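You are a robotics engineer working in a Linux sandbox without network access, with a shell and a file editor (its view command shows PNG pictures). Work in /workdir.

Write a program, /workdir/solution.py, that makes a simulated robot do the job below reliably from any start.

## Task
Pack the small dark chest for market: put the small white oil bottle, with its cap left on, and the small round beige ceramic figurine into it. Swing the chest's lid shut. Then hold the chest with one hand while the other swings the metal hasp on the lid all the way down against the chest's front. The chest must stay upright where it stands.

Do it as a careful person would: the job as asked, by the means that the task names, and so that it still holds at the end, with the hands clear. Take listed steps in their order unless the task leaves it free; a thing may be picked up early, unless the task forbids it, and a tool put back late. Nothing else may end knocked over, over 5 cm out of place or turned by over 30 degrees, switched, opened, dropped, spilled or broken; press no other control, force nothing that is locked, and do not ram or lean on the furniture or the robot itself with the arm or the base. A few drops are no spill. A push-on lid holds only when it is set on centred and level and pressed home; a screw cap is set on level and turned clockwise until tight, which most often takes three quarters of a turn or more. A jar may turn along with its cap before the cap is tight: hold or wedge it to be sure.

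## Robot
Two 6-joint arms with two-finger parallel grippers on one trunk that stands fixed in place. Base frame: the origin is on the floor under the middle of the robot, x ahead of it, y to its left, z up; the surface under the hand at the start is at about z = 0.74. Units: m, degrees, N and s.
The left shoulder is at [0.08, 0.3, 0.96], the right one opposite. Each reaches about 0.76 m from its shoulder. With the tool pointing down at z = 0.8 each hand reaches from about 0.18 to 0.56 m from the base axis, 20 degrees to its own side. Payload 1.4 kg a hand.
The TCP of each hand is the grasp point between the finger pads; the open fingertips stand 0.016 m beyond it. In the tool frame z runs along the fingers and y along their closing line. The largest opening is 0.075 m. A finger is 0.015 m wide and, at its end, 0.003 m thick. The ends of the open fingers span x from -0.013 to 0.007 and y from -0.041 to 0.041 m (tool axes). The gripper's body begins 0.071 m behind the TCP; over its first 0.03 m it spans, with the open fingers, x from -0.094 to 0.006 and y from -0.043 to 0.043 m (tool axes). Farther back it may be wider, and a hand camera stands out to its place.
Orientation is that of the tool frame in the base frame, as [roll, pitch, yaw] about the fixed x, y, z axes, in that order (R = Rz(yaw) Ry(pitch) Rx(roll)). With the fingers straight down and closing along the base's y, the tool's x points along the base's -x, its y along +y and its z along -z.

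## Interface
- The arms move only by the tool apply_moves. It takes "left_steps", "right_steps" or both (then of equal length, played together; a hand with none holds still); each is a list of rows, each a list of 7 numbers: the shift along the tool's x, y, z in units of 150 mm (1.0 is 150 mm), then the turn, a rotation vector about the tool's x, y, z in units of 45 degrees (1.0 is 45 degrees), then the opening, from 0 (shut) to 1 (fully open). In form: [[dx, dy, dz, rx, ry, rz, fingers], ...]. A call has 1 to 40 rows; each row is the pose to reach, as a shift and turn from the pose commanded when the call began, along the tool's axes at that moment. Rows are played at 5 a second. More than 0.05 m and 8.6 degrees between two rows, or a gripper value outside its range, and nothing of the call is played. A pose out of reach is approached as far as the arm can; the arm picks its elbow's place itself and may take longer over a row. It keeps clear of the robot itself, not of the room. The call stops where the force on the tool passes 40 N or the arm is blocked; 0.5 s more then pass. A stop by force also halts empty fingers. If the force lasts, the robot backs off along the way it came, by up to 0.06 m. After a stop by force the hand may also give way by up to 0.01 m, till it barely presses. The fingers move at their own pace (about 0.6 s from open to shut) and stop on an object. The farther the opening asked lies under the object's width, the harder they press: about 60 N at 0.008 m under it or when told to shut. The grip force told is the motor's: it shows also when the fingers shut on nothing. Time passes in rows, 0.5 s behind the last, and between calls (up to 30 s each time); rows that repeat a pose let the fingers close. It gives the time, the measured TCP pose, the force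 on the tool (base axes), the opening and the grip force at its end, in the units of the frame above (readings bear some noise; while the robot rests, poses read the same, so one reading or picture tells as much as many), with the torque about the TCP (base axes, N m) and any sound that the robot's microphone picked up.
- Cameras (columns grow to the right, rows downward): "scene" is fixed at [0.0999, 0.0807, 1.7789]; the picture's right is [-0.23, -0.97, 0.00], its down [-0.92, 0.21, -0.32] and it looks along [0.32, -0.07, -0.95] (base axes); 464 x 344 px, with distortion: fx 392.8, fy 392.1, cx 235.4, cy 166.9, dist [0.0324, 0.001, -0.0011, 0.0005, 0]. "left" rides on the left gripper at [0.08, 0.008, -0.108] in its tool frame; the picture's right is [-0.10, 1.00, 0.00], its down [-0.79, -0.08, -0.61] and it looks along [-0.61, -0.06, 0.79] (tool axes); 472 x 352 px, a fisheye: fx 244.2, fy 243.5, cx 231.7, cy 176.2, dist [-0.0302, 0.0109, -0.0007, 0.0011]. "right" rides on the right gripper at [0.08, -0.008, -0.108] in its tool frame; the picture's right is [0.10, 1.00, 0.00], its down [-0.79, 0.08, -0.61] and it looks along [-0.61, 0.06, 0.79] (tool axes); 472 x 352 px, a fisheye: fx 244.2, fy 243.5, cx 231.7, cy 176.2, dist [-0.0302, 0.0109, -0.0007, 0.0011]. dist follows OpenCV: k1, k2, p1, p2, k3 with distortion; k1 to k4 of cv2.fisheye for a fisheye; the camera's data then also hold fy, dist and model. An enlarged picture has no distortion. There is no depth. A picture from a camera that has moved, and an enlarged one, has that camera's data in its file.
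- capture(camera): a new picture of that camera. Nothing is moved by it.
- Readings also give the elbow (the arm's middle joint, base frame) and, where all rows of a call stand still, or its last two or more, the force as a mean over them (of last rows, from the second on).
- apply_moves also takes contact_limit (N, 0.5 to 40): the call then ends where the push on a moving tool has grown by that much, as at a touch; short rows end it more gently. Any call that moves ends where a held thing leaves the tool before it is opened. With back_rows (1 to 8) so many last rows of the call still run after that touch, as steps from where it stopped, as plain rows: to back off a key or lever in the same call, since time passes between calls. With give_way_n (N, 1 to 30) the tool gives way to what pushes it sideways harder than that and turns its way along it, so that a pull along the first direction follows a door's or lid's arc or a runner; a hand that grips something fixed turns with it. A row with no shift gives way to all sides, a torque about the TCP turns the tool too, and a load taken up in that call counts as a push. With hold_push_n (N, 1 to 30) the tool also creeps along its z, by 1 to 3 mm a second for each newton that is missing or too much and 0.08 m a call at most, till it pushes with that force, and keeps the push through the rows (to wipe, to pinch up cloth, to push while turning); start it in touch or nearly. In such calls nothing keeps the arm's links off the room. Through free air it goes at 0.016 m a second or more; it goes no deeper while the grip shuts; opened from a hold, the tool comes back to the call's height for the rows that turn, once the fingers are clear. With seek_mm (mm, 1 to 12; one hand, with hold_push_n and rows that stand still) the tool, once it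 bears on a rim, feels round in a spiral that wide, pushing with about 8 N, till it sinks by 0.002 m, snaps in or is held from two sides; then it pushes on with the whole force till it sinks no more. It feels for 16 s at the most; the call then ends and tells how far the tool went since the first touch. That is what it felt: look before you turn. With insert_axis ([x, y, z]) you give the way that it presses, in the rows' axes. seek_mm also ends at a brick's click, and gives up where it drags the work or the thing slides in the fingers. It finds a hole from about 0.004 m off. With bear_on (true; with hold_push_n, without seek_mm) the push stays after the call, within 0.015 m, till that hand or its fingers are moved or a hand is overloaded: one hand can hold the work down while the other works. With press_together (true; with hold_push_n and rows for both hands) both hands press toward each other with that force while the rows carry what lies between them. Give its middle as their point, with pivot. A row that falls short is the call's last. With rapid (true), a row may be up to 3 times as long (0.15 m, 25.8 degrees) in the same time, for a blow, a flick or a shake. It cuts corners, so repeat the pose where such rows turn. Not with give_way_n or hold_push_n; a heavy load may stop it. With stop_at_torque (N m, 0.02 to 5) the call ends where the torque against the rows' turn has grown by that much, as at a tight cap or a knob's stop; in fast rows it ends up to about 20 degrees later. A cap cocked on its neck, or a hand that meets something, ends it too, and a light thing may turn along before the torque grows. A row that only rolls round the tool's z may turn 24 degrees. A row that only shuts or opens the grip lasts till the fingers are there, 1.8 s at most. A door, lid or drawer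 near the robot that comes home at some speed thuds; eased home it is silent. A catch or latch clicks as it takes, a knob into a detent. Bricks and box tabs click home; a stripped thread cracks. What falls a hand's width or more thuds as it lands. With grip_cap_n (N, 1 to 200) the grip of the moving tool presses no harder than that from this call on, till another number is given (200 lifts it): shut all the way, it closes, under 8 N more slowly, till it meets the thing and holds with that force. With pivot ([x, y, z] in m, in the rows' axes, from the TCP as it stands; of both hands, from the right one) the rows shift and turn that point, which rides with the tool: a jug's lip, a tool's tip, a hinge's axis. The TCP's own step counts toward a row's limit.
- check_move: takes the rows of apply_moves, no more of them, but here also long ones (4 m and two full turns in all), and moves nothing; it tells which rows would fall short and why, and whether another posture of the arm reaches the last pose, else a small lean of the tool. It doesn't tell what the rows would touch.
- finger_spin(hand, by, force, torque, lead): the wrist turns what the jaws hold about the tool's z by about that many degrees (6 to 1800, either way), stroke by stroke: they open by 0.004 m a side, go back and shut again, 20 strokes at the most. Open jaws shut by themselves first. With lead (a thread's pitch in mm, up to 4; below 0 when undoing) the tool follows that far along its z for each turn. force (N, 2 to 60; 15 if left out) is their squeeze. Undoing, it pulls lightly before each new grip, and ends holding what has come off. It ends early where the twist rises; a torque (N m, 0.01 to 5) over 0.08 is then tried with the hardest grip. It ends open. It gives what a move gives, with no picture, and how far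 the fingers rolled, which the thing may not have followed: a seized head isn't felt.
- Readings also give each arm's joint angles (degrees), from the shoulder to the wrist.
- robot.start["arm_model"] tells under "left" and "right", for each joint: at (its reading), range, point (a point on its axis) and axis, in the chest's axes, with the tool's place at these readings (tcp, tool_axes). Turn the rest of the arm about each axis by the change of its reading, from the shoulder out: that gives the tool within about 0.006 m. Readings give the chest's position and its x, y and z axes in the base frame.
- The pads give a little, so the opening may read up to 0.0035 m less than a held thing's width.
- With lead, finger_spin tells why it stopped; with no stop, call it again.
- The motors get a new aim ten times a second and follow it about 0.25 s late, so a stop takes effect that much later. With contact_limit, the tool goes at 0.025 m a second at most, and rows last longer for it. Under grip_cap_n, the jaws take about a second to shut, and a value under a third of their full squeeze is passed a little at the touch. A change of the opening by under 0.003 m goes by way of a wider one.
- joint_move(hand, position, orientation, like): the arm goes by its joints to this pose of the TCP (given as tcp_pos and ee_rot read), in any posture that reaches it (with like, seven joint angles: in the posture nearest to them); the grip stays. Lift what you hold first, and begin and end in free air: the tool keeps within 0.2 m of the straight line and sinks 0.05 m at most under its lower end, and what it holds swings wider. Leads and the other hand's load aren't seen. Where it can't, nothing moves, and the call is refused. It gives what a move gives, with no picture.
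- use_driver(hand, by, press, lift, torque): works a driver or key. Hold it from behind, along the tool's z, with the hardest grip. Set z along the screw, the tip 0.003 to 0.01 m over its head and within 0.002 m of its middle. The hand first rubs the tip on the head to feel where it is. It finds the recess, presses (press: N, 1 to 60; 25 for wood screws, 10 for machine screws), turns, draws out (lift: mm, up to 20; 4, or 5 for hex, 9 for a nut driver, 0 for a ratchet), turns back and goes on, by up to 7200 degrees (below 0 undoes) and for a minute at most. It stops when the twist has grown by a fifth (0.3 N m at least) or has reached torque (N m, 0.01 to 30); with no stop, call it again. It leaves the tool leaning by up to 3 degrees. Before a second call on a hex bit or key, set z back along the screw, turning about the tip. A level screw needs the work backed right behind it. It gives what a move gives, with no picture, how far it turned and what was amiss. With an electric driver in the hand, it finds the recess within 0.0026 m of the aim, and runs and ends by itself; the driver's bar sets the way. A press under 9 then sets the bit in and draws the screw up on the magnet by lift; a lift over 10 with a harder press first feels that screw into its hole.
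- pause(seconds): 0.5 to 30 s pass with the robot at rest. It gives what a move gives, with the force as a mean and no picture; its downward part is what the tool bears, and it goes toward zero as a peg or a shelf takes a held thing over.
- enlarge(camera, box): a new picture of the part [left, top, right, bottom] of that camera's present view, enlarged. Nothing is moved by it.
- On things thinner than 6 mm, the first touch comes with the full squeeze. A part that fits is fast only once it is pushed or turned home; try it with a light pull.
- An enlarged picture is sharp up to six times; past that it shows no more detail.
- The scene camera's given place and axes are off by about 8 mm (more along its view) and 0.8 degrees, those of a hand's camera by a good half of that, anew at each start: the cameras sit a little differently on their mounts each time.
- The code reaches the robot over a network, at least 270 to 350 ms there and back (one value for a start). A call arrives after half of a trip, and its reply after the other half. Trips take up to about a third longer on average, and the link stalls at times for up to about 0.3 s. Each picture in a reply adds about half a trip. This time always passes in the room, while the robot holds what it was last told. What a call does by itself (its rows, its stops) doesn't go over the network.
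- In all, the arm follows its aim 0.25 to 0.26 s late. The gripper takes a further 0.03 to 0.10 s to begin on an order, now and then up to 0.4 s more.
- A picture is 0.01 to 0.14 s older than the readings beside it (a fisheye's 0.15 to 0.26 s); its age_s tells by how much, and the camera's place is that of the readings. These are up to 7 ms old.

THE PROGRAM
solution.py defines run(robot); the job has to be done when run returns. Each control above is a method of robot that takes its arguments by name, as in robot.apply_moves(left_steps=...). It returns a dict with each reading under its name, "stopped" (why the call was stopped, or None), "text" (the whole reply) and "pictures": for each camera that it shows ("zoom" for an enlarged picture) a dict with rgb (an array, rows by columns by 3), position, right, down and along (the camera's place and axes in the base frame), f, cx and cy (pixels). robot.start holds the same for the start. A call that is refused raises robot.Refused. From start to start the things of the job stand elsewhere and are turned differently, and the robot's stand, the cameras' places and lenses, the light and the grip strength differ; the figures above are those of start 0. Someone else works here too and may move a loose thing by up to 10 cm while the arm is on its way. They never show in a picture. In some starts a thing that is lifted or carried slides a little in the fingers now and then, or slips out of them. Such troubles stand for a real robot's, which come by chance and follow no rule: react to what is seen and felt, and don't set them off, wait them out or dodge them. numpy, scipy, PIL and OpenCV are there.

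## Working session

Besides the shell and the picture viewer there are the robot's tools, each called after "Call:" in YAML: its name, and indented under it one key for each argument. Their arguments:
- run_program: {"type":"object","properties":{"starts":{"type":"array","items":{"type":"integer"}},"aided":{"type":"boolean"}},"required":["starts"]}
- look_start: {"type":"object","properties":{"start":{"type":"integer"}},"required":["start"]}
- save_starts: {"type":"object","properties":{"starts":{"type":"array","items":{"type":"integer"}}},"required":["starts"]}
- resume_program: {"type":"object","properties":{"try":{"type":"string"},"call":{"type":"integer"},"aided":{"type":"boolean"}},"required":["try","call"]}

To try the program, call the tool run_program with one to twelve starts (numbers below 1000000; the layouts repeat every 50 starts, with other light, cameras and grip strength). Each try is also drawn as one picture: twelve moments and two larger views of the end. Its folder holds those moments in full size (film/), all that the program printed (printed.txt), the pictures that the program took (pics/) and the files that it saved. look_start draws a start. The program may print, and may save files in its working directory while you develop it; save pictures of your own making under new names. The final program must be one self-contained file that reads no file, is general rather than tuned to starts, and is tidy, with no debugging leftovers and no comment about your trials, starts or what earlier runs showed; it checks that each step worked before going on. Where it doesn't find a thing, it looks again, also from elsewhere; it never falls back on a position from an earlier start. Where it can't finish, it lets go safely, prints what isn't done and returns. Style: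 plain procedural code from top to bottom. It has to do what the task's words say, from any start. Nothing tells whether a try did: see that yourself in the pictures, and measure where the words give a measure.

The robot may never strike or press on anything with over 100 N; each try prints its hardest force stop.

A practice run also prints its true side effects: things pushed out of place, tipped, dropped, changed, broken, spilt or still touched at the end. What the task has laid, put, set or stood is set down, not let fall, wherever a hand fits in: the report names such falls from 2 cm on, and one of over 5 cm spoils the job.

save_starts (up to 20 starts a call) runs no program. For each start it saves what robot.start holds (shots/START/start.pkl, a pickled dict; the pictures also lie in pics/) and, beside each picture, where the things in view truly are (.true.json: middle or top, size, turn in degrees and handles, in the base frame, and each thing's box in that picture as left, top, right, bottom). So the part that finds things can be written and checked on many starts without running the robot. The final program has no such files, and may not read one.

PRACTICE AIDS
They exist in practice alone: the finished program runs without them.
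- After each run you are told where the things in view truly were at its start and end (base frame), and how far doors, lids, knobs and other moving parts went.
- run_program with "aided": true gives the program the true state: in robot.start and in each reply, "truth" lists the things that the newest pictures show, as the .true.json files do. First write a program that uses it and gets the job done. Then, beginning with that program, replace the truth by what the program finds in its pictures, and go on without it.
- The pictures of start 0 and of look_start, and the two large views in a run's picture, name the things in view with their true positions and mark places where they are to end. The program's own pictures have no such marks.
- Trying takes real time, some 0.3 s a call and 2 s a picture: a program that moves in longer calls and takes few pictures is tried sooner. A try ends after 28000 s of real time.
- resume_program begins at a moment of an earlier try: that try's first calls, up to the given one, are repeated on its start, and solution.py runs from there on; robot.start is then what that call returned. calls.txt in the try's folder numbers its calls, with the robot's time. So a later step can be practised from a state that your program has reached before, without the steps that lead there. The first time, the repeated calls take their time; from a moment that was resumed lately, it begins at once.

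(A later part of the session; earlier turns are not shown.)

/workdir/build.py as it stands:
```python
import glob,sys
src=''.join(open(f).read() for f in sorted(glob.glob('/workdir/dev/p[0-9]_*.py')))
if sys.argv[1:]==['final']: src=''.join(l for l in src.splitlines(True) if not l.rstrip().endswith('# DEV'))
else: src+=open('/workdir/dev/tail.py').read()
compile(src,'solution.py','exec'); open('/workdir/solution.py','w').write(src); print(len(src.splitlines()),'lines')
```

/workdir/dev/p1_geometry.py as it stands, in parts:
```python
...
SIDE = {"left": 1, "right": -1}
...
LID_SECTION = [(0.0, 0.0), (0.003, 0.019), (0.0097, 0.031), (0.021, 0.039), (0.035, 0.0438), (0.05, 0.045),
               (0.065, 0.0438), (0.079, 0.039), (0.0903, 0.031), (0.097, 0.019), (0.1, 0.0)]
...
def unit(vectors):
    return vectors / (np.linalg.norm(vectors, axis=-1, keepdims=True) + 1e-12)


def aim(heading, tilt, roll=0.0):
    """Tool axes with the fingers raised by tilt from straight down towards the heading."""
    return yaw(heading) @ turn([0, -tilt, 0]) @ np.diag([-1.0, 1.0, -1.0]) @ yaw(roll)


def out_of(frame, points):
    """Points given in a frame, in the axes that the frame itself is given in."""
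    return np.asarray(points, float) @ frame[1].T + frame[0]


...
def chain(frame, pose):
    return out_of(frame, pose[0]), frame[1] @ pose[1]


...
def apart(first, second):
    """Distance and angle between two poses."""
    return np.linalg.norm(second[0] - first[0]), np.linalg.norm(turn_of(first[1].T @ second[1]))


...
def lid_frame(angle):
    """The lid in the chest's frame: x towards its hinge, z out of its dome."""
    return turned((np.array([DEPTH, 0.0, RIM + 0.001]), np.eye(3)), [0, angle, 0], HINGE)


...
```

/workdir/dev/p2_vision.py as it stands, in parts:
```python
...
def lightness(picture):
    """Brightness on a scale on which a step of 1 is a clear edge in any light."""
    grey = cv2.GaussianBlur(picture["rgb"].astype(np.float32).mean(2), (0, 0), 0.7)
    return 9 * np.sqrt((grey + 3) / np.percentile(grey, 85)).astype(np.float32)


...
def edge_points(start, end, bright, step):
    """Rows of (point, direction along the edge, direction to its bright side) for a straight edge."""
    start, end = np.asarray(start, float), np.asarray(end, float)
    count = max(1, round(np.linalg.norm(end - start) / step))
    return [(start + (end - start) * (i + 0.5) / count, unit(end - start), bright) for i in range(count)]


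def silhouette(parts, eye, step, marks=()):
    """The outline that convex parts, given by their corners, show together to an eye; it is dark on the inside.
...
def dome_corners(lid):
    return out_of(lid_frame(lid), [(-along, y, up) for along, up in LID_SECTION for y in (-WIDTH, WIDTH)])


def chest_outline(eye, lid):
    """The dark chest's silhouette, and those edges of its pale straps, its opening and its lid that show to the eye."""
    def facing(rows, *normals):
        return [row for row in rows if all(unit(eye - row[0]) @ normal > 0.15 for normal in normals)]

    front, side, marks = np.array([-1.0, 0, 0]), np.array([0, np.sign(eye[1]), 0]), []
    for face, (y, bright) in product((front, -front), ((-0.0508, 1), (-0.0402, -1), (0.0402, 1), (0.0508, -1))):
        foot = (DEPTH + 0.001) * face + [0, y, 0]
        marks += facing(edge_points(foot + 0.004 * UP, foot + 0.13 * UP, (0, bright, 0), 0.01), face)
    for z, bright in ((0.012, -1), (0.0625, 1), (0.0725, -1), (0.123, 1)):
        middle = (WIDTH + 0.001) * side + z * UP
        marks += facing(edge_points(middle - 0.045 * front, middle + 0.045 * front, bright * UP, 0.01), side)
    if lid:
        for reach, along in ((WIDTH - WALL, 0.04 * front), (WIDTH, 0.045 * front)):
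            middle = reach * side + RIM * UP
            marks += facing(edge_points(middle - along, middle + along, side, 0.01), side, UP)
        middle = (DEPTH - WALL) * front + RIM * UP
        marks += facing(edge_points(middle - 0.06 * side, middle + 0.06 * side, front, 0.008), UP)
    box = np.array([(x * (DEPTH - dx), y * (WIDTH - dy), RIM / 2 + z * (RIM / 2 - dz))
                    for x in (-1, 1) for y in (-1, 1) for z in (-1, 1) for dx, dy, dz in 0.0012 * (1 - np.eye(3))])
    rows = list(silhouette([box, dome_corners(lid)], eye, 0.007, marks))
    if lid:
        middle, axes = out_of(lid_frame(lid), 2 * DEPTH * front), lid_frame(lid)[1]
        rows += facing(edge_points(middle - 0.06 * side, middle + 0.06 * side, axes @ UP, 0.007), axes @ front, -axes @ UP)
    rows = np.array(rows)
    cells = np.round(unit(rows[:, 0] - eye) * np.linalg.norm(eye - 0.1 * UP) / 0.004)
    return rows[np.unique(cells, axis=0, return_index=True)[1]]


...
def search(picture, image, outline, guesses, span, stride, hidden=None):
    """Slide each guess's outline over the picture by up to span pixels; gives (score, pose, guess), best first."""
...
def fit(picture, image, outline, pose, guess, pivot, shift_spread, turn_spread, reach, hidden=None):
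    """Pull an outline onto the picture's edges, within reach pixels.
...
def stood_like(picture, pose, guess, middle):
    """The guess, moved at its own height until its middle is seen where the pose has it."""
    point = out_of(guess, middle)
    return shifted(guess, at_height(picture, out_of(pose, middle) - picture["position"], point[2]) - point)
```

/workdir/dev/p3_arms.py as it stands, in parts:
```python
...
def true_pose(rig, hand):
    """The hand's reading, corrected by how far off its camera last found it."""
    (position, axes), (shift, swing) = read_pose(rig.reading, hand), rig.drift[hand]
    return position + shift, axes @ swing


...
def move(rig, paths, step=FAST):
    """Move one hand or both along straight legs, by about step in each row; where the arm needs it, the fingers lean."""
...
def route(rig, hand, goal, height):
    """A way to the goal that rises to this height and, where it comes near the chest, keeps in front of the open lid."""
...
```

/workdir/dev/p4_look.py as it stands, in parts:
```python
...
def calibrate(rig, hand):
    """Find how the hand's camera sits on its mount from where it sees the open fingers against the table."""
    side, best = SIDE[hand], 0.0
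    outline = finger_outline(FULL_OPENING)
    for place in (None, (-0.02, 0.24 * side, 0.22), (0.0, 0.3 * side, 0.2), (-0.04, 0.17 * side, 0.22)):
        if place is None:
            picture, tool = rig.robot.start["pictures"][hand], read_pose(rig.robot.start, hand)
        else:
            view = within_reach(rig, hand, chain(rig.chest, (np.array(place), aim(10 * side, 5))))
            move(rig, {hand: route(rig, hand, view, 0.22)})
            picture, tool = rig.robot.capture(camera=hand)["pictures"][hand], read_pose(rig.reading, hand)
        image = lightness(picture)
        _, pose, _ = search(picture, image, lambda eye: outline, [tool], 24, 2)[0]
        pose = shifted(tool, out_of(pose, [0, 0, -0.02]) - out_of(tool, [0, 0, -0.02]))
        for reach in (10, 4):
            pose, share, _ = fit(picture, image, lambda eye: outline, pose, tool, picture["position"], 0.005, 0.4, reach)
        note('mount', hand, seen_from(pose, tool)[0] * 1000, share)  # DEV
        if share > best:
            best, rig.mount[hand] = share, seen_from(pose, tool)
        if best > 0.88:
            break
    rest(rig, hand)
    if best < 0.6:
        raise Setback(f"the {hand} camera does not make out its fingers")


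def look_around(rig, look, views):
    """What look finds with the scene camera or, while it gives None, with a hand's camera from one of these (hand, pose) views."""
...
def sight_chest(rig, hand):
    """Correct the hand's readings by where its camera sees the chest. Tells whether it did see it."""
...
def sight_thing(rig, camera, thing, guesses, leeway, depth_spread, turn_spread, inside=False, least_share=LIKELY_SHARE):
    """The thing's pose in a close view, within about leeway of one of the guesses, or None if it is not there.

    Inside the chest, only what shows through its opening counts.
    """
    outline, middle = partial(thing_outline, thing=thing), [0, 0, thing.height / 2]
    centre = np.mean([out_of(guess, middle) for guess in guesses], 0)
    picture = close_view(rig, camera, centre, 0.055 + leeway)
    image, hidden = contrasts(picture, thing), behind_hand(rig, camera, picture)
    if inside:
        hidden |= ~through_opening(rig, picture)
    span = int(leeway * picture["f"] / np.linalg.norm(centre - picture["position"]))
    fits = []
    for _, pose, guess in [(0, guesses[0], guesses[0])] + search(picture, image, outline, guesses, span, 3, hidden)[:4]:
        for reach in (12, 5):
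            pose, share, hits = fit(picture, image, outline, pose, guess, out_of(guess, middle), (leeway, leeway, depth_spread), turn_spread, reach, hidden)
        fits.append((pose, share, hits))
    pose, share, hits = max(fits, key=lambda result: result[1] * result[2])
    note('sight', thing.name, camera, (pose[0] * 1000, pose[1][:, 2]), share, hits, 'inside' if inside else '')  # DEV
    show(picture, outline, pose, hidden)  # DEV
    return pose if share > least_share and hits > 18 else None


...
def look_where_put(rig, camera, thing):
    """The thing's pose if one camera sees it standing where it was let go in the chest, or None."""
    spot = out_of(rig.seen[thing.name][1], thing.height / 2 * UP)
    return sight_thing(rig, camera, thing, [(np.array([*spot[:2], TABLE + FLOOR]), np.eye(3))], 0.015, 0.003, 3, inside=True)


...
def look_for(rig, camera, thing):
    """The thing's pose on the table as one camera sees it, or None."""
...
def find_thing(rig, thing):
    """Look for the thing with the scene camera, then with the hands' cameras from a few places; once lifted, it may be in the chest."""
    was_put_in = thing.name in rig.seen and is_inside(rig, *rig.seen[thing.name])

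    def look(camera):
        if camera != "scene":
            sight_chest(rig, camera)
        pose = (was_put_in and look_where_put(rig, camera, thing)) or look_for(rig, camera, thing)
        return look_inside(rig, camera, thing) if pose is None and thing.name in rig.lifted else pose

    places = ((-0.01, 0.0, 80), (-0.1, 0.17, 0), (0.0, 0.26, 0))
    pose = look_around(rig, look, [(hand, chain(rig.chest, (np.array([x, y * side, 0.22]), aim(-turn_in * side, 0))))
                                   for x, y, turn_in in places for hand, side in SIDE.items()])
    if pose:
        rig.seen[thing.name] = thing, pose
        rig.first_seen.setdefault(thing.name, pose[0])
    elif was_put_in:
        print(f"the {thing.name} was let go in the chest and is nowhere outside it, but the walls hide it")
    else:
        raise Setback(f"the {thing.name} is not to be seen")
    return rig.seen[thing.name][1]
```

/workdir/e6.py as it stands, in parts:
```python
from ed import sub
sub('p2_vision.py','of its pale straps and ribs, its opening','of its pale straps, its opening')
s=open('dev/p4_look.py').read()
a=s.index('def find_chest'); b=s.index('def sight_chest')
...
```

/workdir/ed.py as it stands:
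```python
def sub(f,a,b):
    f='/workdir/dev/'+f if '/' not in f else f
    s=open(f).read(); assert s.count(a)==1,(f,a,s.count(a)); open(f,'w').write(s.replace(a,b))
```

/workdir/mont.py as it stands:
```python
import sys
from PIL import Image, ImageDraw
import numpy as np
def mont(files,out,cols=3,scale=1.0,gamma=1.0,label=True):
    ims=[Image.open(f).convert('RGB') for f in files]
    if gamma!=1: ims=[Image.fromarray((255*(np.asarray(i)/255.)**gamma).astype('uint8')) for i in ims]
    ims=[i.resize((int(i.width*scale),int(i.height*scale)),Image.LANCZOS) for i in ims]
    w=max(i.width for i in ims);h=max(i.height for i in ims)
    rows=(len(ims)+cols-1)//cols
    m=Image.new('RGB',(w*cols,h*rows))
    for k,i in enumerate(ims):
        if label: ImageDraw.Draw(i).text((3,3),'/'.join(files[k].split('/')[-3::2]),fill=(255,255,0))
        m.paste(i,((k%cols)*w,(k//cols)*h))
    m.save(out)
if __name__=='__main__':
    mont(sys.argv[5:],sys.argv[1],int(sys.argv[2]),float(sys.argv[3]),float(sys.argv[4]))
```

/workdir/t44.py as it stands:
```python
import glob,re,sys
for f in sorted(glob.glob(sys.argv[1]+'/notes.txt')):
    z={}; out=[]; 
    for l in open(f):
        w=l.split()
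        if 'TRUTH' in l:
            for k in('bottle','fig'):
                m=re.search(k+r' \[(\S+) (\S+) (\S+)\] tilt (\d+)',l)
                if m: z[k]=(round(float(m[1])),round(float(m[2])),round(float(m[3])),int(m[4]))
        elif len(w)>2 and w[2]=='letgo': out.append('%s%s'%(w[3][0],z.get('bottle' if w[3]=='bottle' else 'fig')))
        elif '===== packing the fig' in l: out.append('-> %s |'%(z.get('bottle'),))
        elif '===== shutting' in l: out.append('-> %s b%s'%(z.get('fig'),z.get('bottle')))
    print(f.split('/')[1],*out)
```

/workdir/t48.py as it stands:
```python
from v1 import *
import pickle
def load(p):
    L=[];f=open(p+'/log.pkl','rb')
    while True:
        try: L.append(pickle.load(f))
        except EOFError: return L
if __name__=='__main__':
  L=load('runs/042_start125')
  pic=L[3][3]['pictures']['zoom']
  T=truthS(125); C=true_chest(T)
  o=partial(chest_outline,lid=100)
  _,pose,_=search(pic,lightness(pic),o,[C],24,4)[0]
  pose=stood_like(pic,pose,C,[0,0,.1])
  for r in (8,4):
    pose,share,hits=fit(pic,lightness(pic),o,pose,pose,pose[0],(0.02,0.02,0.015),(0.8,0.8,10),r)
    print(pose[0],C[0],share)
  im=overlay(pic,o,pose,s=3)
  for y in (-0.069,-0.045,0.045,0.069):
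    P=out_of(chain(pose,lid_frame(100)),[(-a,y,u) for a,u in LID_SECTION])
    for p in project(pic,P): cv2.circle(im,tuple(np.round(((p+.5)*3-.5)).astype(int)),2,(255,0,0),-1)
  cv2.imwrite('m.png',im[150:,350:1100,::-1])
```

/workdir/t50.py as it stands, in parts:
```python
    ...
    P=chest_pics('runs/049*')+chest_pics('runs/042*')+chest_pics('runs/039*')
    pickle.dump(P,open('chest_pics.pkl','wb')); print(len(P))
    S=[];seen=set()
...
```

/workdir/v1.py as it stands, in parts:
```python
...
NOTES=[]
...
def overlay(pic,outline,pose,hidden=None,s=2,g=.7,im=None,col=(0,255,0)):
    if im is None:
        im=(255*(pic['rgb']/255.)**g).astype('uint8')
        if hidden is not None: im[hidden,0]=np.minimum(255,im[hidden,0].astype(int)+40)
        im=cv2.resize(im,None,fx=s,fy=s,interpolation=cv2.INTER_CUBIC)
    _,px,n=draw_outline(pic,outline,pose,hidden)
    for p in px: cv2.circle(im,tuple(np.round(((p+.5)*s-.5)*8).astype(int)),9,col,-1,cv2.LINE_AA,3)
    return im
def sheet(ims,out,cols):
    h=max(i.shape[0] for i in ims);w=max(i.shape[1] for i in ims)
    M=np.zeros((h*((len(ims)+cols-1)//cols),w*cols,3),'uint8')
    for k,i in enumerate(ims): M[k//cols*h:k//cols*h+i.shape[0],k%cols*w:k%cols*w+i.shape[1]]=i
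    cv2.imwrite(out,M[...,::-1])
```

```bash
cd /workdir && cat > e7.py <<'E'
from ed import sub
sub('p2_vision.py','''def chest_outline(eye, lid):
    """The dark chest's silhouette, and those edges of its pale straps, its opening''','''def rib_outline(eye, lid):
    """The edges of the two pale round ribs that run over the lid's dome, where the dome faces the eye."""
    rows, across = [], np.array([0.0, 1.0, 0.0])
    section = out_of(lid_frame(lid), [(-along, 0, up) for along, up in LID_SECTION])
    for (start, end), y in product(zip(section, section[1:]), (-0.045, 0.045)):
        outward = np.cross(across, unit(end - start))
        axis = np.array([start, end]) + y * across + 0.0018 * outward
        view = unit(eye - axis.mean(0))
        flank = unit(np.cross(end - start, view))
        if view @ outward > 0.4:
            rows += edge_points(*axis + 0.0015 * flank, -flank, 0.011) + edge_points(*axis - 0.0015 * flank, flank, 0.007)
    return rows


def chest_outline(eye, lid):
    """The dark chest's silhouette, and those edges of its pale straps and ribs, its opening''')
sub('p2_vision.py','rows = list(silhouette([box, dome_corners(lid)], eye, 0.007, marks))','rows = [*silhouette([box, dome_corners(lid)], eye, 0.007, marks), *rib_outline(eye, lid)]')
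sub('p4_look.py','''            move(rig, {hand: route(rig, hand, view, 0.22)})
            found = look(hand)''','''            move(rig, {hand: route(rig, hand, view, 0.22)})
            if rig.chest:
                sight_chest(rig, hand)
            found = look(hand)''')
sub('p4_look.py','''        if camera != "scene":
            sight_chest(rig, camera)
        pose = (was_put_in and look_where_put(rig, camera, thing)) or look_for(rig, camera, thing)
''','''        pose = look_for(rig, camera, thing)
''')
sub('p4_look.py','''    places = ((-0.01, 0.0, 80), (-0.1, 0.17, 0), (0.0, 0.26, 0))
    pose = look_around(rig, look, [(hand, chain(rig.chest, (np.array([x, y * side, 0.22]), aim(-turn_in * side, 0))))
                                   for x, y, turn_in in places for hand, side in SIDE.items()])
''','''    views = [(hand, chain(rig.chest, (np.array([x, y * side, 0.22]), aim(-turn_in * side, 0))))
             for x, y, turn_in in ((-0.01, 0.0, 80), (-0.1, 0.17, 0), (0.0, 0.26, 0)) for hand, side in SIDE.items()]
    pose = look_around(rig, partial(look_where_put, rig, thing=thing), views[:2]) if was_put_in else None
    pose = pose or look_around(rig, look, views)
''')
sub('p4_look.py','return pose if share > least_share and hits > 18 else None','return pose if share > least_share and hits > (18 if inside else 28) else None')
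E
python3 e7.py && python3 - <<'E'
import sys; sys.path.insert(0,'/workdir')
from v1 import *
print(rib_outline(np.array([0,0,1.]),0)[:4], len(rib_outline(np.array([0,0,1.]),0)))
E
```

```text
[(array([ 0.04506312, -0.04351103,  0.16178899]), array([-0.48749517,  0.        ,  0.87312568]), array([ 0.10566845, -0.99264968,  0.05899822])), (array([ 0.04705513, -0.04648897,  0.15896599]), array([-0.48749517,  0.        ,  0.87312568]), array([-0.10566845,  0.99264968, -0.05899822])), (array([ 0.04370513, -0.04648897,  0.16496599]), array([-0.48749517,  0.        ,  0.87312568]), array([-0.10566845,  0.99264968, -0.05899822])), (array([0.04538013, 0.04648897, 0.16196599]), array([-0.48749517,  0.        ,  0.87312568]), array([-0.10566845, -0.99264968, -0.05899822]))] 48
```

```bash
cd /workdir && python3 - <<'E'
from ed import sub
sub('p2_vision.py','''        if view @ outward > 0.4:
            rows += edge_points(*axis + 0.0015 * flank, -flank, 0.011) + edge_points(*axis - 0.0015 * flank, flank, 0.007)
''','''        if view @ outward > 0.4:
            rows += [row for side in (flank, -flank) for row in edge_points(*axis + 0.0015 * side, -side, 0.01)]
''')
E
cat > t51.py <<'E'
from v1 import *
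import v1
P=pickle.load(open('chest_pics.pkl','rb')); ribs=v1.rib_outline
def run(pic,C,hid,cam):
    im=lightness(pic); sw=.8 if cam=='scene' else 4; R={}
    for lid in (100,90,80,70,0):
        o=partial(chest_outline,lid=lid); _,pose,_=search(pic,im,o,[C],24,4,hid)[0]; pose=stood_like(pic,pose,C,[0,0,.1])
        R[lid]=fit(pic,im,o,pose,pose,pose[0],(.02,.02,.015),(sw,sw,10),8,hid)
    return R
seen={}
for d,n,cam,lid,pic,C,hid in P:
    if lid not in(0,100): continue
    k=(d,cam,lid); seen[k]=seen.get(k,0)+1
    if seen[k]>(3 if '049_start125' in d else 1) or '039' in d: continue
    o=[]
    for f in (lambda e,l:[],ribs):
        v1.rib_outline=f; R=run(pic,C,hid,cam); q={l:r[1]*r[2] for l,r in R.items()}
        o.append((R[lid],q[lid]/max(v for l,v in q.items() if l!=lid),max(r[1] for l,r in R.items() if (l==0)!=(lid==0))))
    print(d[5:].replace('_start','s'),cam[0],lid,'sh %.2f>%.2f ratio %.2f>%.2f wrong %.2f>%.2f'%(o[0][0][1],o[1][0][1],o[0][1],o[1][1],o[0][2],o[1][2]),np.round((o[1][0][0][0]-o[0][0][0][0])*1000,1))
E
python3 t51.py
```

```text
049s1025 s 100 sh 0.75>0.74 ratio 1.46>1.62 wrong 0.48>0.40 [0.3 0.7 0.5]
049s1025 s 0 sh 0.77>0.78 ratio 1.86>2.59 wrong 0.52>0.46 [0.5 1.  1.5]
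049s1025 l 0 sh 0.78>0.78 ratio 1.98>2.23 wrong 0.46>0.46 [ 0.2 -0.4  0.2]
049s125 s 100 sh 0.65>0.70 ratio 0.94>1.53 wrong 0.64>0.56 [3.1 1.1 2.7]
049s125 s 100 sh 0.63>0.70 ratio 0.91>1.49 wrong 0.62>0.54 [3.9 1.4 3.3]
049s125 s 100 sh 0.64>0.69 ratio 0.83>1.42 wrong 0.64>0.55 [3.  1.  2.6]
049s125 s 0 sh 0.66>0.67 ratio 1.09>1.55 wrong 0.60>0.51 [1.9 0.6 1.6]
049s125 s 0 sh 0.68>0.65 ratio 1.13>1.30 wrong 0.62>0.53 [1.7 0.6 1.4]
049s125 l 0 sh 0.76>0.73 ratio 2.13>2.30 wrong 0.42>0.42 [ 0.1 -0.2  0.2]
049s125 s 0 sh 0.67>0.66 ratio 1.09>1.48 wrong 0.61>0.51 [1.8 0.6 1.3]
049s125 l 0 sh 0.76>0.76 ratio 1.90>2.16 wrong 0.44>0.44 [-0.1 -0.   0.2]
049s1475 s 100 sh 0.73>0.75 ratio 1.84>2.11 wrong 0.52>0.44 [-0.1  0.5 -0.5]
049s1475 s 0 sh 0.76>0.81 ratio 3.89>6.49 wrong 0.33>0.29 [-0.1  0.2 -1.1]
049s1475 l 0 sh 0.77>0.75 ratio 1.84>2.04 wrong 0.47>0.47 [-0.  -0.2  0.2]
049s2025 s 100 sh 0.70>0.70 ratio 1.44>1.73 wrong 0.63>0.50 [-0.  -0.2  0.2]
049s2025 s 0 sh 0.70>0.74 ratio 2.09>2.55 wrong 0.38>0.38 [ 0.1  0.6 -1.1]
049s3325 s 100 sh 0.77>0.78 ratio 1.45>1.62 wrong 0.53>0.46 [0.1 0.2 0.3]
049s3325 s 0 sh 0.78>0.79 ratio 1.72>2.26 wrong 0.55>0.49 [0.7 1.4 1.8]
049s3325 l 0 sh 0.71>0.70 ratio 1.35>1.54 wrong 0.51>0.51 [-0.1 -0.   0.4]
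049s575 s 100 sh 0.79>0.82 ratio 1.25>1.46 wrong 0.53>0.45 [0.6 0.  1.1]
049s575 s 0 sh 0.80>0.85 ratio 1.22>2.17 wrong 0.73>0.57 [0.8 0.1 1.7]
049s575 l 0 sh 0.75>0.75 ratio 1.70>1.92 wrong 0.48>0.48 [-0.   0.   0.3]
042s106 s 100 sh 0.91>0.91 ratio 2.12>2.29 wrong 0.69>0.48 [0.  0.  0.5]
042s106 s 0 sh 0.84>0.87 ratio 2.71>4.54 wrong 0.39>0.35 [-0.  -0.1  1.6]
042s108 s 100 sh 0.84>0.84 ratio 1.87>2.11 wrong 0.63>0.52 [-0.  -0.2 -0.3]
042s108 s 0 sh 0.87>0.90 ratio 2.53>3.69 wrong 0.46>0.43 [ 0.1 -0.1 -0.7]
042s110 s 100 sh 0.91>0.91 ratio 1.55>1.66 wrong 0.76>0.59 [-0.2 -0.1  0.5]
042s110 s 0 sh 0.88>0.86 ratio 2.67>3.18 wrong 0.43>0.44 [-0.7 -0.   2.1]
042s112 s 100 sh 0.92>0.92 ratio 1.79>1.83 wrong 0.77>0.57 [ 0.  -0.   0.1]
042s112 s 0 sh 0.92>0.93 ratio 2.23>3.08 wrong 0.49>0.46 [-0.3  0.2  0.8]
042s126 s 100 sh 0.89>0.91 ratio 1.32>1.53 wrong 0.78>0.58 [0. 0. 0.]
042s126 s 0 sh 0.91>0.92 ratio 2.33>3.09 wrong 0.49>0.47 [-0.4  0.   1.8]
042s136 s 100 sh 0.88>0.88 ratio 1.73>1.80 wrong 0.76>0.62 [-0.3 -0.2  0.9]
042s136 s 0 sh 0.85>0.87 ratio 4.24>2.90 wrong 0.32>0.43 [-0.5 -0.3  2. ]
042s139 s 100 sh 0.93>0.92 ratio 1.78>1.77 wrong 0.79>0.60 [-0.3  0.   0.3]
042s139 s 0 sh 0.90>0.91 ratio 2.57>3.27 wrong 0.52>0.49 [ 0.1 -0.3  0.4]
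```

```bash
cd /workdir && cat > t52.py <<'E'
from v1 import *
import v1,re,copy
from t48 import load
old={}; exec(''.join(open(f).read() for f in sorted(glob.glob('dev_042/p[12]_*.py'))),old)
new=v1.chest_outline; out=[]
for d in sorted(glob.glob('runs/042*'))[:4]+['runs/049_start575']:
    L=load(d)
    for l in open(d+'/notes.txt',errors='ignore'):
        m=re.match(r'(\d+) t\d+ sight chest (\w+)',l)
        if not m: continue
        n=int(m[1]); h=m[2]; _,name,k,r,st=L[n]
        if st['lid'] and n%3: continue
        rd=[x[3] for x in L[:n] if 'left_tcp_pos' in x[3] and x[1] not in('capture','enlarge')][-1]
        res=[]
        for f in (old['chest_outline'],new):
            v1.chest_outline=f; rig=SimpleNamespace(**copy.deepcopy(st),reading=rd,robot=SimpleNamespace(capture=lambda camera:r))
            ok=sight_chest(rig,h); res.append((ok,true_pose(rig,h),NOTES[-1][-2]))
        dd=apart(res[0][1],res[1][1]); out.append((st['lid'],res[0][0],res[1][0],dd[0]*1000,dd[1],res[0][2],res[1][2]))
        if res[0][0]!=res[1][0] or dd[0]>.002: print(d,n,h,np.round(out[-1],2),np.round((res[1][1][0]-res[0][1][0])*1000,1))
A=np.array(out,float)
for lid in(100,0):
    B=A[A[:,0]==lid]; print(lid,len(B),'ok',B[:,1:3].sum(0),'dist',np.percentile(B[:,3],[50,90,100]).round(2),'share',B[:,5:].mean(0).round(3),B[:,5:].min(0).round(2))
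E
python3 t52.py
```

```text
runs/042_start106 99 right [100.     1.     1.     2.63   0.89   0.61   0.63] [-2.3 -1.2 -0.6]
runs/042_start112 160 right [0.   1.   1.   3.48 0.97 0.75 0.7 ] [-1.3 -1.2 -3. ]
runs/049_start575 144 left [ 0.    1.    1.   11.78  1.04  0.78  0.76] [ -1.6   1.2 -11.6]
100 37 ok [35. 35.] dist [0.   0.11 2.63] share [0.772 0.772] [0. 0.]
0 27 ok [27. 27.] dist [ 0.16  1.62 11.78] share [0.764 0.744] [0.66 0.62]
```

```bash
cd /workdir && cat > t53.py <<'E'
from v1 import *
import v1,re,copy
from t48 import load
old={}; exec(''.join(open(f).read() for f in sorted(glob.glob('dev_042/p[12]_*.py'))),old)
new=v1.chest_outline; ims=[]
v1.show=lambda pic,o,pose,hid: ims.append(overlay(pic,o,pose,hid,s=1.5))
for d,n,h in (('runs/049_start575',144,'left'),('runs/042_start112',160,'right')):
    L=load(d); _,name,k,r,st=L[n]
    rd=[x[3] for x in L[:n] if 'left_tcp_pos' in x[3] and x[1] not in('capture','enlarge')][-1]
    for f in (old['chest_outline'],new):
        v1.chest_outline=f; rig=SimpleNamespace(**copy.deepcopy(st),reading=rd,robot=SimpleNamespace(capture=lambda camera:r)); sight_chest(rig,h); print(NOTES[-1])
sheet(ims,'m.png',2)
E
python3 t53.py; awk '$1>=137 && $1<=160' runs/049_start575/notes.txt | cut -c1-130
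```

```text
('sight chest', 'left', array([-0.53277282,  0.16606608,  8.72366354]), array([ 0.50886353,  0.87227105, -1.33857644]), np.float32(0.7769908), np.float32(97.12385))
('sight chest', 'left', array([-2.17204161,  1.34307727, -2.87990105]), array([-0.12125377,  0.04657765, -1.30365257]), np.float32(0.7609946), np.float32(110.34422))
('sight chest', 'right', array([ 1.91890706, -1.26380848,  2.13119264]), array([-0.3592365 ,  0.41296941, -0.17506981]), np.float32(0.75293446), np.float32(70.0229))
('sight chest', 'right', array([ 0.62409169, -2.44660874, -0.87024403]), array([ 0.30462096, -0.2949591 , -0.19815476]), np.float32(0.7025981), np.float32(76.58319))
138 t315 sight chest right [0.1 4.2 3.3] [-2.3 0.1 -1.8] 0.911 34.6
139 t318 go right [-1.4 -1.4 -3.5] 0.192 0
140 t318 sight chest right [2.1 -3.5 -1.7] [-0.002 -0.138 0.465] 0.729 45.2
141 t320 go right [0.1 0.2 -2.1] 0.0913 0
142 t320 sight chest right [-0.298 0.266 -0.682] [0.045 -0.257 -0.217] 0.819 45.9
144 t326 sight chest left [-0.5 0.2 8.7] [0.509 0.872 -1.339] 0.777 97.1
145 t328 go left [0.689 -0.425 -1.888] 0.461 0
146 t328 sight chest left [-1.0 -0.6 -2.2] [-0.254 -0.414 -0.330] 0.812 86.9
147 t331 go right [3.2 -1.0 -0.7] 1.3 0
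148 t333       TRUTH hasp 119.9
148 t333 bear right 0 [3.3 0.4 13.7] [-2.5 -2.2 3.4]
149 t335       TRUTH chest [472.0 204.5 740.0] yaw -5.0 tilt 0 bottle [23.0 -32.6 48.0] tilt 0 fig [17.2 10.1 44.0] tilt 0 hasp 11
149 t335 squeeze 0.0607 1.4 [4.6 1.1 17.4] [-0.6 -1.7 2.7]
150 t340       TRUTH hasp 13.9
152 t345       TRUTH hasp 13.8
152 t345 go left [-0.519 1.875 -0.118] 0.521 0
153 t345 sight chest left [3.6 -2.8 -9.7] [-1.585 -0.433 1.039] 0.72 112
154 t350       TRUTH hasp 12.6
155 t352       TRUTH hasp -0.0
155 t352 bear left -3 [-0.215 0.594 -1.059] [-3.2 -0.1 0.3]
156 t353 bear left -1 [-2.3 -0.1 -1.0] [-3.8 -0.2 0.1]
157 t354 bear left 1 [-4.4 -0.5 -0.9] [-1.0 3.4 2.0]
```

View /workdir/m.png

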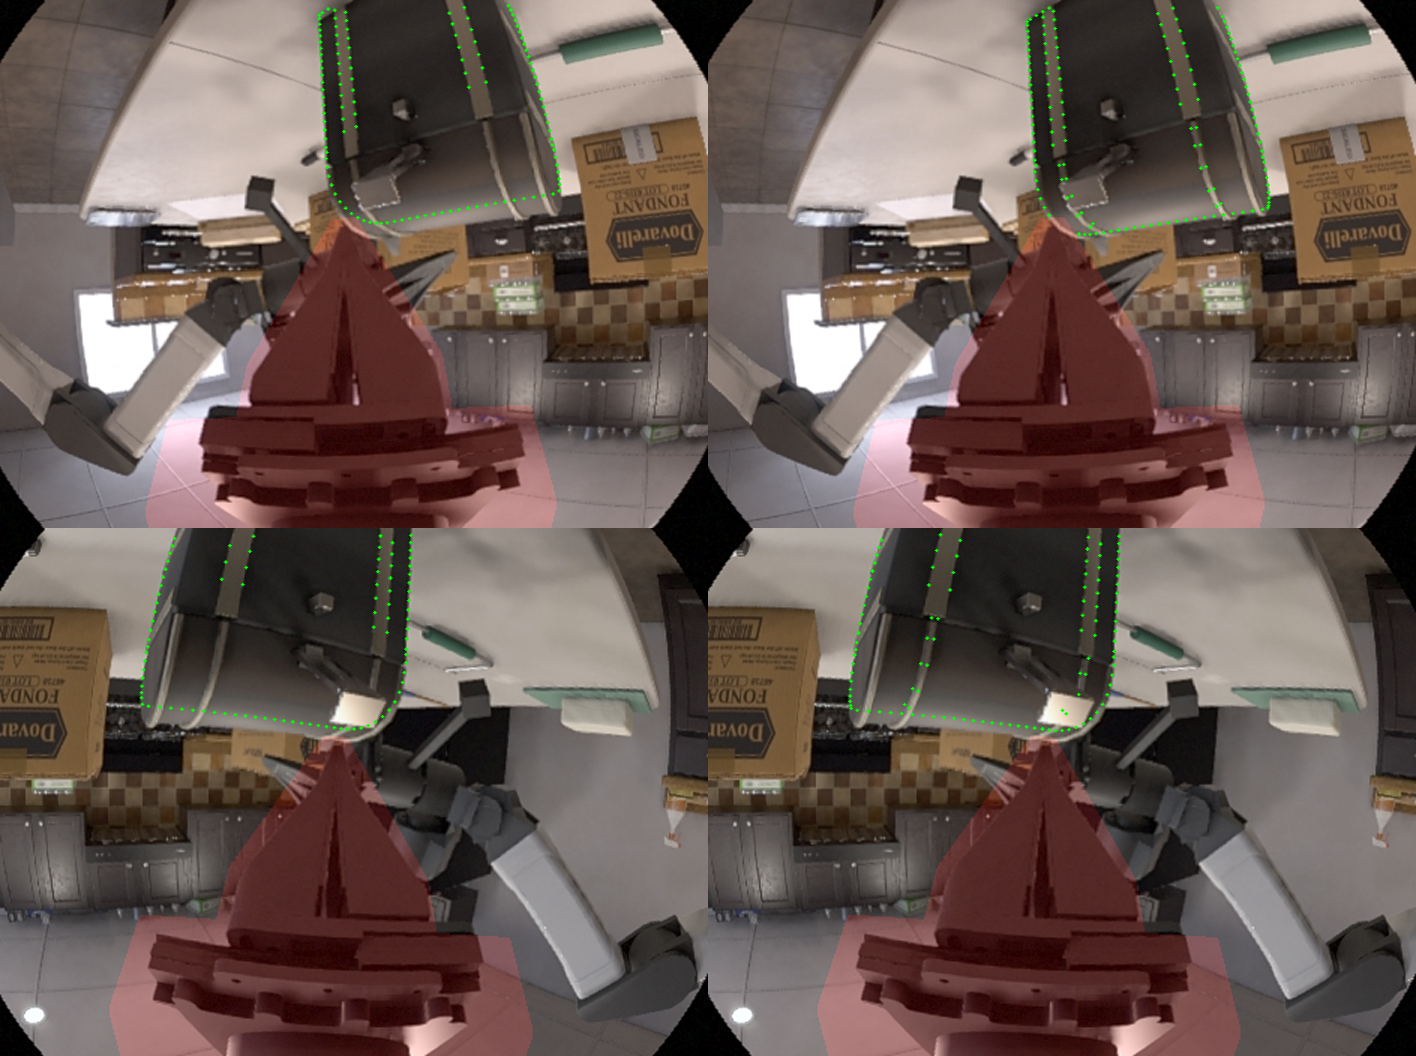

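```bash
cd /workdir && python3 build.py && cat >> solution.py <<'E'
_locate = locate_chest
def locate_chest(rig, camera): return None if camera == 'scene' else _locate(rig, camera)
E
```

```text
1450 lines
```

Call:
run_program:
  starts: [156,133,186]
  aided: true

```text
start 156: the program ran to its end; ended at 616 s after 245 calls; force stops 0; side effects: none; picture: runs/050_start156/film.png
truly, at the start (base frame, m): cream hen figurine middle [0.628, 0.117, 0.777], turned -89.0 degrees; small dark chest middle [0.431, 0.038, 0.807], turned -132.0 degrees; small oil bottle middle [0.384, -0.086, 0.781], turned -135.0 degrees; chest lid middle [0.493, -0.019, 0.922], turned to 100.0 degrees (shut 0.0, open 100.0); chest hasp middle [0.509, -0.034, 1.0], turned to 120.0 degrees (shut 0.0, open 120.0); marker pen middle [0.453, -0.296, 0.749], turned -127.0 degrees; lid middle [0.384, -0.086, 0.818], turned -135.0 degrees; opened carton front flap middle [0.569, -0.545, 0.985], turned to -0.0 degrees (shut 0.0, open 150.0); opened carton left flap middle [0.636, -0.521, 0.989], turned to -0.0 degrees (shut 0.0, open 150.0); opened fondant carton middle [0.643, -0.612, 0.863], turned -132.0 degrees; top wax paper sheet middle [0.227, -0.641, 0.741]; opened carton right flap middle [0.6, -0.66, 0.989], turned to -0.0 degrees (shut 0.0, open 150.0)
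truly, at the end (base frame, m): small dark chest middle [0.431, 0.041, 0.807], turned -132.0 degrees; chest lid middle [0.435, 0.037, 0.896], turned to -0.0 degrees (shut 0.0, open 100.0); chest hasp middle [0.394, 0.074, 0.854], turned to -0.0 degrees (shut 0.0, open 120.0); top wax paper sheet middle [0.227, -0.641, 0.741]; middle wax paper sheet middle [0.225, -0.642, 0.741]; bottom wax paper sheet middle [0.223, -0.643, 0.74]; yellow-ended wooden block middle [0.21, -0.807, 0.797], turned -180.0 degrees; opened carton front flap middle [0.569, -0.545, 0.985], turned to -0.0 degrees (shut 0.0, open 150.0); kitchen scale middle [-0.067, -0.548, 0.749], turned -135.0 degrees; plain wooden block middle [0.202, -0.82, 0.759], turned 178.0 degrees; marker pen middle [0.453, -0.296, 0.749], turned -127.0 degrees; opened carton right flap middle [0.6, -0.66, 0.989], turned to -0.0 degrees (shut 0.0, open 150.0); opened carton left flap middle [0.636, -0.521, 0.989], turned to -0.0 degrees (shut 0.0, open 150.0)
truly, parts that move: chest lid turns from 0 (shut) to 100 (open) degrees: 100 at the start, -0 to 100 on the way, -0 at the end; chest hasp turns from 0 (shut) to 120 (open) degrees: 120 at the start, -0 to 120 on the way, -0 at the end; opened carton front flap turns from 0 (shut) to 150 (open) degrees: -0 at the start, -0 to -0 on the way, -0 at the end; opened carton left flap turns from 0 (shut) to 150 (open) degrees: -0 at the start, -0 to -0 on the way, -0 at the end; opened carton right flap turns from 0 (shut) to 150 (open) degrees: -0 at the start, -0 to -0 on the way, -0 at the end
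packing the figurine: the figurine is no longer where it was seen
shutting the lid: the lid is still open
shutting the lid: the right camera does not see the chest where it should be
shutting the lid: the right camera does not see the chest where it should be
shutting the lid: the right camera does not see the chest where it should be
Done.

start 133: the program ran to its end; ended at 462 s after 184 calls; force stops 0; side effects: none; picture: runs/050_start133/film.png
truly, at the start (base frame, m): cream hen figurine middle [0.523, 0.273, 0.777], turned -142.0 degrees; small dark chest middle [0.607, 0.05, 0.807], turned -90.0 degrees; small oil bottle middle [0.573, -0.12, 0.781], turned -90.0 degrees; chest lid middle [0.691, 0.05, 0.922], turned to 100.0 degrees (shut 0.0, open 100.0); chest hasp middle [0.713, 0.05, 1.0], turned to 120.0 degrees (shut 0.0, open 120.0); lid middle [0.573, -0.12, 0.818], turned -90.0 degrees; wire bow middle [0.698, 0.35, 0.75], turned -90.0 degrees; marker pen middle [0.771, -0.22, 0.749], turned -82.0 degrees; kitchen scale middle [0.49, -0.685, 0.749], turned -90.0 degrees
truly, at the end (base frame, m): small dark chest middle [0.606, 0.049, 0.807], turned -90.0 degrees; chest lid middle [0.612, 0.049, 0.896], turned to -0.0 degrees (shut 0.0, open 100.0); chest hasp middle [0.556, 0.049, 0.854], turned to -0.0 degrees (shut 0.0, open 120.0); kitchen scale middle [0.49, -0.685, 0.749], turned -90.0 degrees; front end fondant slice middle [0.46, 0.785, 0.784], turned -90.0 degrees; second fondant slice middle [0.5, 0.785, 0.784], turned -90.0 degrees
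truly, parts that move: chest lid turns from 0 (shut) to 100 (open) degrees: 100 at the start, -0 to 100 on the way, -0 at the end; chest hasp turns from 0 (shut) to 120 (open) degrees: 120 at the start, -0 to 120 on the way, -0 at the end; kitchen scale tare button slides from 0 (shut) to 2 (open) mm: -0 at the start, -0 to -0 on the way, -0 at the end; opened carton front flap turns from 0 (shut) to 150 (open) degrees: -0 at the start, -0 to -0 on the way, -0 at the end; opened carton left flap turns from 0 (shut) to 150 (open) degrees: -0 at the start, -0 to -0 on the way, -0 at the end; taped carton front flap turns from 0 (shut) to 150 (open) degrees: -0 at the start, -0 to -0 on the way, -0 at the end; taped carton right flap turns from 0 (shut) to 150 (open) degrees: -0 at the start, -0 to -0 on the way, -0 at the end; taped carton left flap turns from 0 (shut) to 150 (open) degrees: -0 at the start, -0 to -0 on the way, -0 at the end
Done.

start 186: the program ran to its end; ended at 462 s after 175 calls; force stops 0; side effects: none; picture: runs/050_start186/film.png
truly, at the start (base frame, m): cream hen figurine middle [0.469, 0.29, 0.777], turned -166.0 degrees; small dark chest middle [0.38, 0.133, 0.807], turned -80.0 degrees; small oil bottle middle [0.382, -0.073, 0.781], turned -90.0 degrees; chest lid middle [0.463, 0.147, 0.922], turned to 100.0 degrees (shut 0.0, open 100.0); chest hasp middle [0.484, 0.151, 1.0], turned to 120.0 degrees (shut 0.0, open 120.0); wire bow middle [0.598, 0.3, 0.75], turned -90.0 degrees; lid middle [0.382, -0.073, 0.818], turned -90.0 degrees; marker pen middle [0.58, -0.173, 0.749], turned -82.0 degrees; top wax paper sheet middle [0.664, -0.593, 0.741]; middle wax paper sheet middle [0.663, -0.595,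 0.741]; bottom wax paper sheet middle [0.662, -0.597, 0.74]; second fondant slice middle [0.4, 0.735, 0.784], turned -90.0 degrees
truly, at the end (base frame, m): small dark chest middle [0.376, 0.131, 0.807], turned -79.0 degrees; chest lid middle [0.382, 0.132, 0.896], turned to -0.0 degrees (shut 0.0, open 100.0); chest hasp middle [0.328, 0.121, 0.854], turned to -0.0 degrees (shut 0.0, open 120.0); front end fondant slice middle [0.36, 0.735, 0.784], turned -90.0 degrees; second fondant slice middle [0.4, 0.735, 0.784], turned -90.0 degrees; kitchen scale middle [0.39, -0.735, 0.749], turned -90.0 degrees; third fondant slice middle [0.44, 0.735, 0.784], turned -90.0 degrees; green plastic board middle [0.44, 0.735, 0.746], turned -90.0 degrees; rear end fondant slice middle [0.48, 0.735, 0.784], turned -90.0 degrees; wire bow middle [0.598, 0.3, 0.75], turned -90.0 degrees
truly, parts that move: chest lid turns from 0 (shut) to 100 (open) degrees: 100 at the start, -0 to 100 on the way, -0 at the end; chest hasp turns from 0 (shut) to 120 (open) degrees: 120 at the start, -0 to 120 on the way, -0 at the end; taped carton front flap turns from 0 (shut) to 150 (open) degrees: -0 at the start, -0 to -0 on the way, -0 at the end
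Done.
```

```bash
cd /workdir && for d in runs/050*; do echo "== $d"; grep -E "^[0-9]+ t[0-9]+ ((scene|left|right) chest|hasp|!!!!!|SOUND)|^0 t0 .*TRUTH" $d/notes.txt | awk '{ $2=""; print }' | cut -c1-100 ; done; grep -B3 -A1 "lid is still open" runs/050_start156/notes.txt | cut -c1-200;  python3 t44.py 'runs/050*'
```

```text
== runs/050_start133
0  TRUTH chest [613.0 50.0 740.0] yaw 0.0 tilt 0 bottle [-40.0 -170.0 41.0] tilt 0 fig [-90.0 223.0 
4  left chest [611.5 43.0 728.1] 0.113 0.785 137 100
12  left chest [623.1 45.3 742.9] 0.136 0.738 114 100
58  left chest [624.0 44.6 741.7] 0.397 0.621 108 100
67  left chest [623.1 45.5 742.2] 0.315 0.609 106 100
69  left chest [623.2 45.5 742.2] 0.329 0.598 104 100
73  right chest [622.7 43.4 742.7] -0.0849 0.76 176 100
115  left chest [623.8 45.0 741.9] 0.447 0.624 103 100
124  left chest [623.8 44.8 742.0] 0.375 0.637 114 100
139  SOUND heard: thud
145  left chest [621.6 46.5 743.9] 0.43 0.61 97 0
147  left chest [621.5 46.6 744.1] 0.436 0.608 94.9 0
151  right chest [618.1 38.5 744.6] -0.147 0.737 64.8 0
155  left chest [622.4 45.6 743.0] 0.404 0.63 102 0
182  left chest [618.0 49.6 748.0] 0.629 0.76 114 0
183  hasp left 0 [7.1 6.9 6.5 5.1 4.5 4.2 3.2 2.0 1.9 1.6 1.6 1.6] 4.26
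== runs/050_start156
0  TRUTH chest [435.5 34.0 740.0] yaw -42.0 tilt 0 bottle [42.0 -123.6 41.0] tilt 0 fig [87.5 190.5 
4  left chest [433.8 47.0 728.6] -42.9 0.859 207 100
19  left chest [430.7 33.8 742.9] -42.5 0.868 198 100
63  left chest [429.9 34.2 743.9] -42.4 0.855 138 100
72  left chest [429.9 34.2 744.1] -42.2 0.906 137 100
82  !!!!! packing the figurine the figurine is no longer where it was seen
88  left chest [430.4 32.9 742.6] -42.6 0.874 176 100
136  left chest [430.1 34.3 744.0] -42.4 0.855 138 100
145  left chest [429.8 34.4 744.3] -42.3 0.904 141 100
165  left chest [429.8 34.6 743.0] -42.3 0.771 111 100
166  !!!!! shutting the lid the lid is still open
171  left chest [429.6 34.6 743.2] -42.5 0.747 101 100
178  !!!!! shutting the lid the right camera does not see the chest where it should be
184  left chest [429.8 34.1 743.3] -42.5 0.793 110 100
191  !!!!! shutting the lid the right camera does not see the chest where it should be
197  left chest [429.3 35.1 743.8] -42.4 0.766 108 100
204  !!!!! shutting the lid the right camera does not see the chest where it should be
210  left chest [429.8 34.2 743.2] -42.5 0.792 108 0
214  left chest [429.1 34.9 744.3] -42.8 0.803 107 0
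243  left chest [429.7 34.1 743.9] -42.7 0.798 109 0
244  hasp left 0 [4.3 4.2 4.0 4.0 4.1 3.6 2.7 2.3 2.0 2.0 2.1 2.0] 3.44
== runs/050_start186
0  TRUTH chest [385.9 134.0 740.0] yaw 10.0 tilt 0 bottle [-39.8 -203.2 41.0] tilt 0 fig [108.9 139.
4  left chest [389.6 119.8 728.7] 10.1 0.398 80.4 0
6  left chest [381.4 125.0 738.9] 10.3 0.392 94.1 90
10  right chest [396.0 139.3 735.6] 13.7 0.718 125 100
18  left chest [368.1 155.0 742.1] 13.7 0.725 199 100
55  left chest [367.6 155.3 742.2] 13.5 0.703 161 100
64  left chest [367.1 156.1 742.5] 13.6 0.699 161 100
111  left chest [367.6 155.3 742.3] 13.6 0.683 146 100
120  left chest [367.3 155.8 742.6] 13.6 0.691 160 100
133  SOUND heard: thud
139  left chest [373.0 169.6 738.1] 12.7 0.697 106 0
143  left chest [367.9 154.6 740.7] 13.4 0.685 105 0
173  left chest [368.0 154.7 740.9] 13.4 0.672 119 0
174  hasp left 0 [5.9 4.4 3.3 3.1 3.1 3.0 2.8 2.1 2.0 1.5 1.3 1.4] 1.61
164 t418 sight chest left [-4.8 -6.8 0.8] [-0.317 -1.243 -0.330] 0.895 128
165 t418 lids ((100 0.771 111) (90 0.782 111) (80 0.78 112) (70 0.78 112) (0 0.81 116))
165 t418 left chest [429.8 34.6 743.0] -42.3 0.771 111 100
166 t424 !!!!! shutting the lid the lid is still open
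170 t430 sight chest left [-2.0 -0.1 6.1] [0.645 0.140 0.472] 0.849 119
050_start133 b(19, -30, 71, 3) -> (19, -28, 48, 0) | f(8, 16, 70, 7) -> (5, 20, 44, 0) b(19, -28, 48, 0)
050_start156 b(17, -33, 59, 2) -> (14, -38, 48, 0) | f(7, 11, 56, 4) -> (-1, 10, 44, 0) b(14, -38, 48, 0)
050_start186 b(2, -30, 49, 1) -> (2, -30, 48, 0) | f(6, 14, 55, 1) -> (2, 14, 44, 0) b(2, -30, 48, 0)
```

```bash
cd /workdir && python3 mont.py m.png 3 0.9 1 runs/050_start156/v164.jpg runs/050_start156/v165.jpg runs/050_start156/v244.jpg runs/050_start133/v144.jpg runs/050_start133/v145.jpg runs/050_start133/v183.jpg runs/050_start186/v004.jpg runs/050_start186/v143.jpg runs/050_start186/v174.jpg
```

```text
(no output)
```

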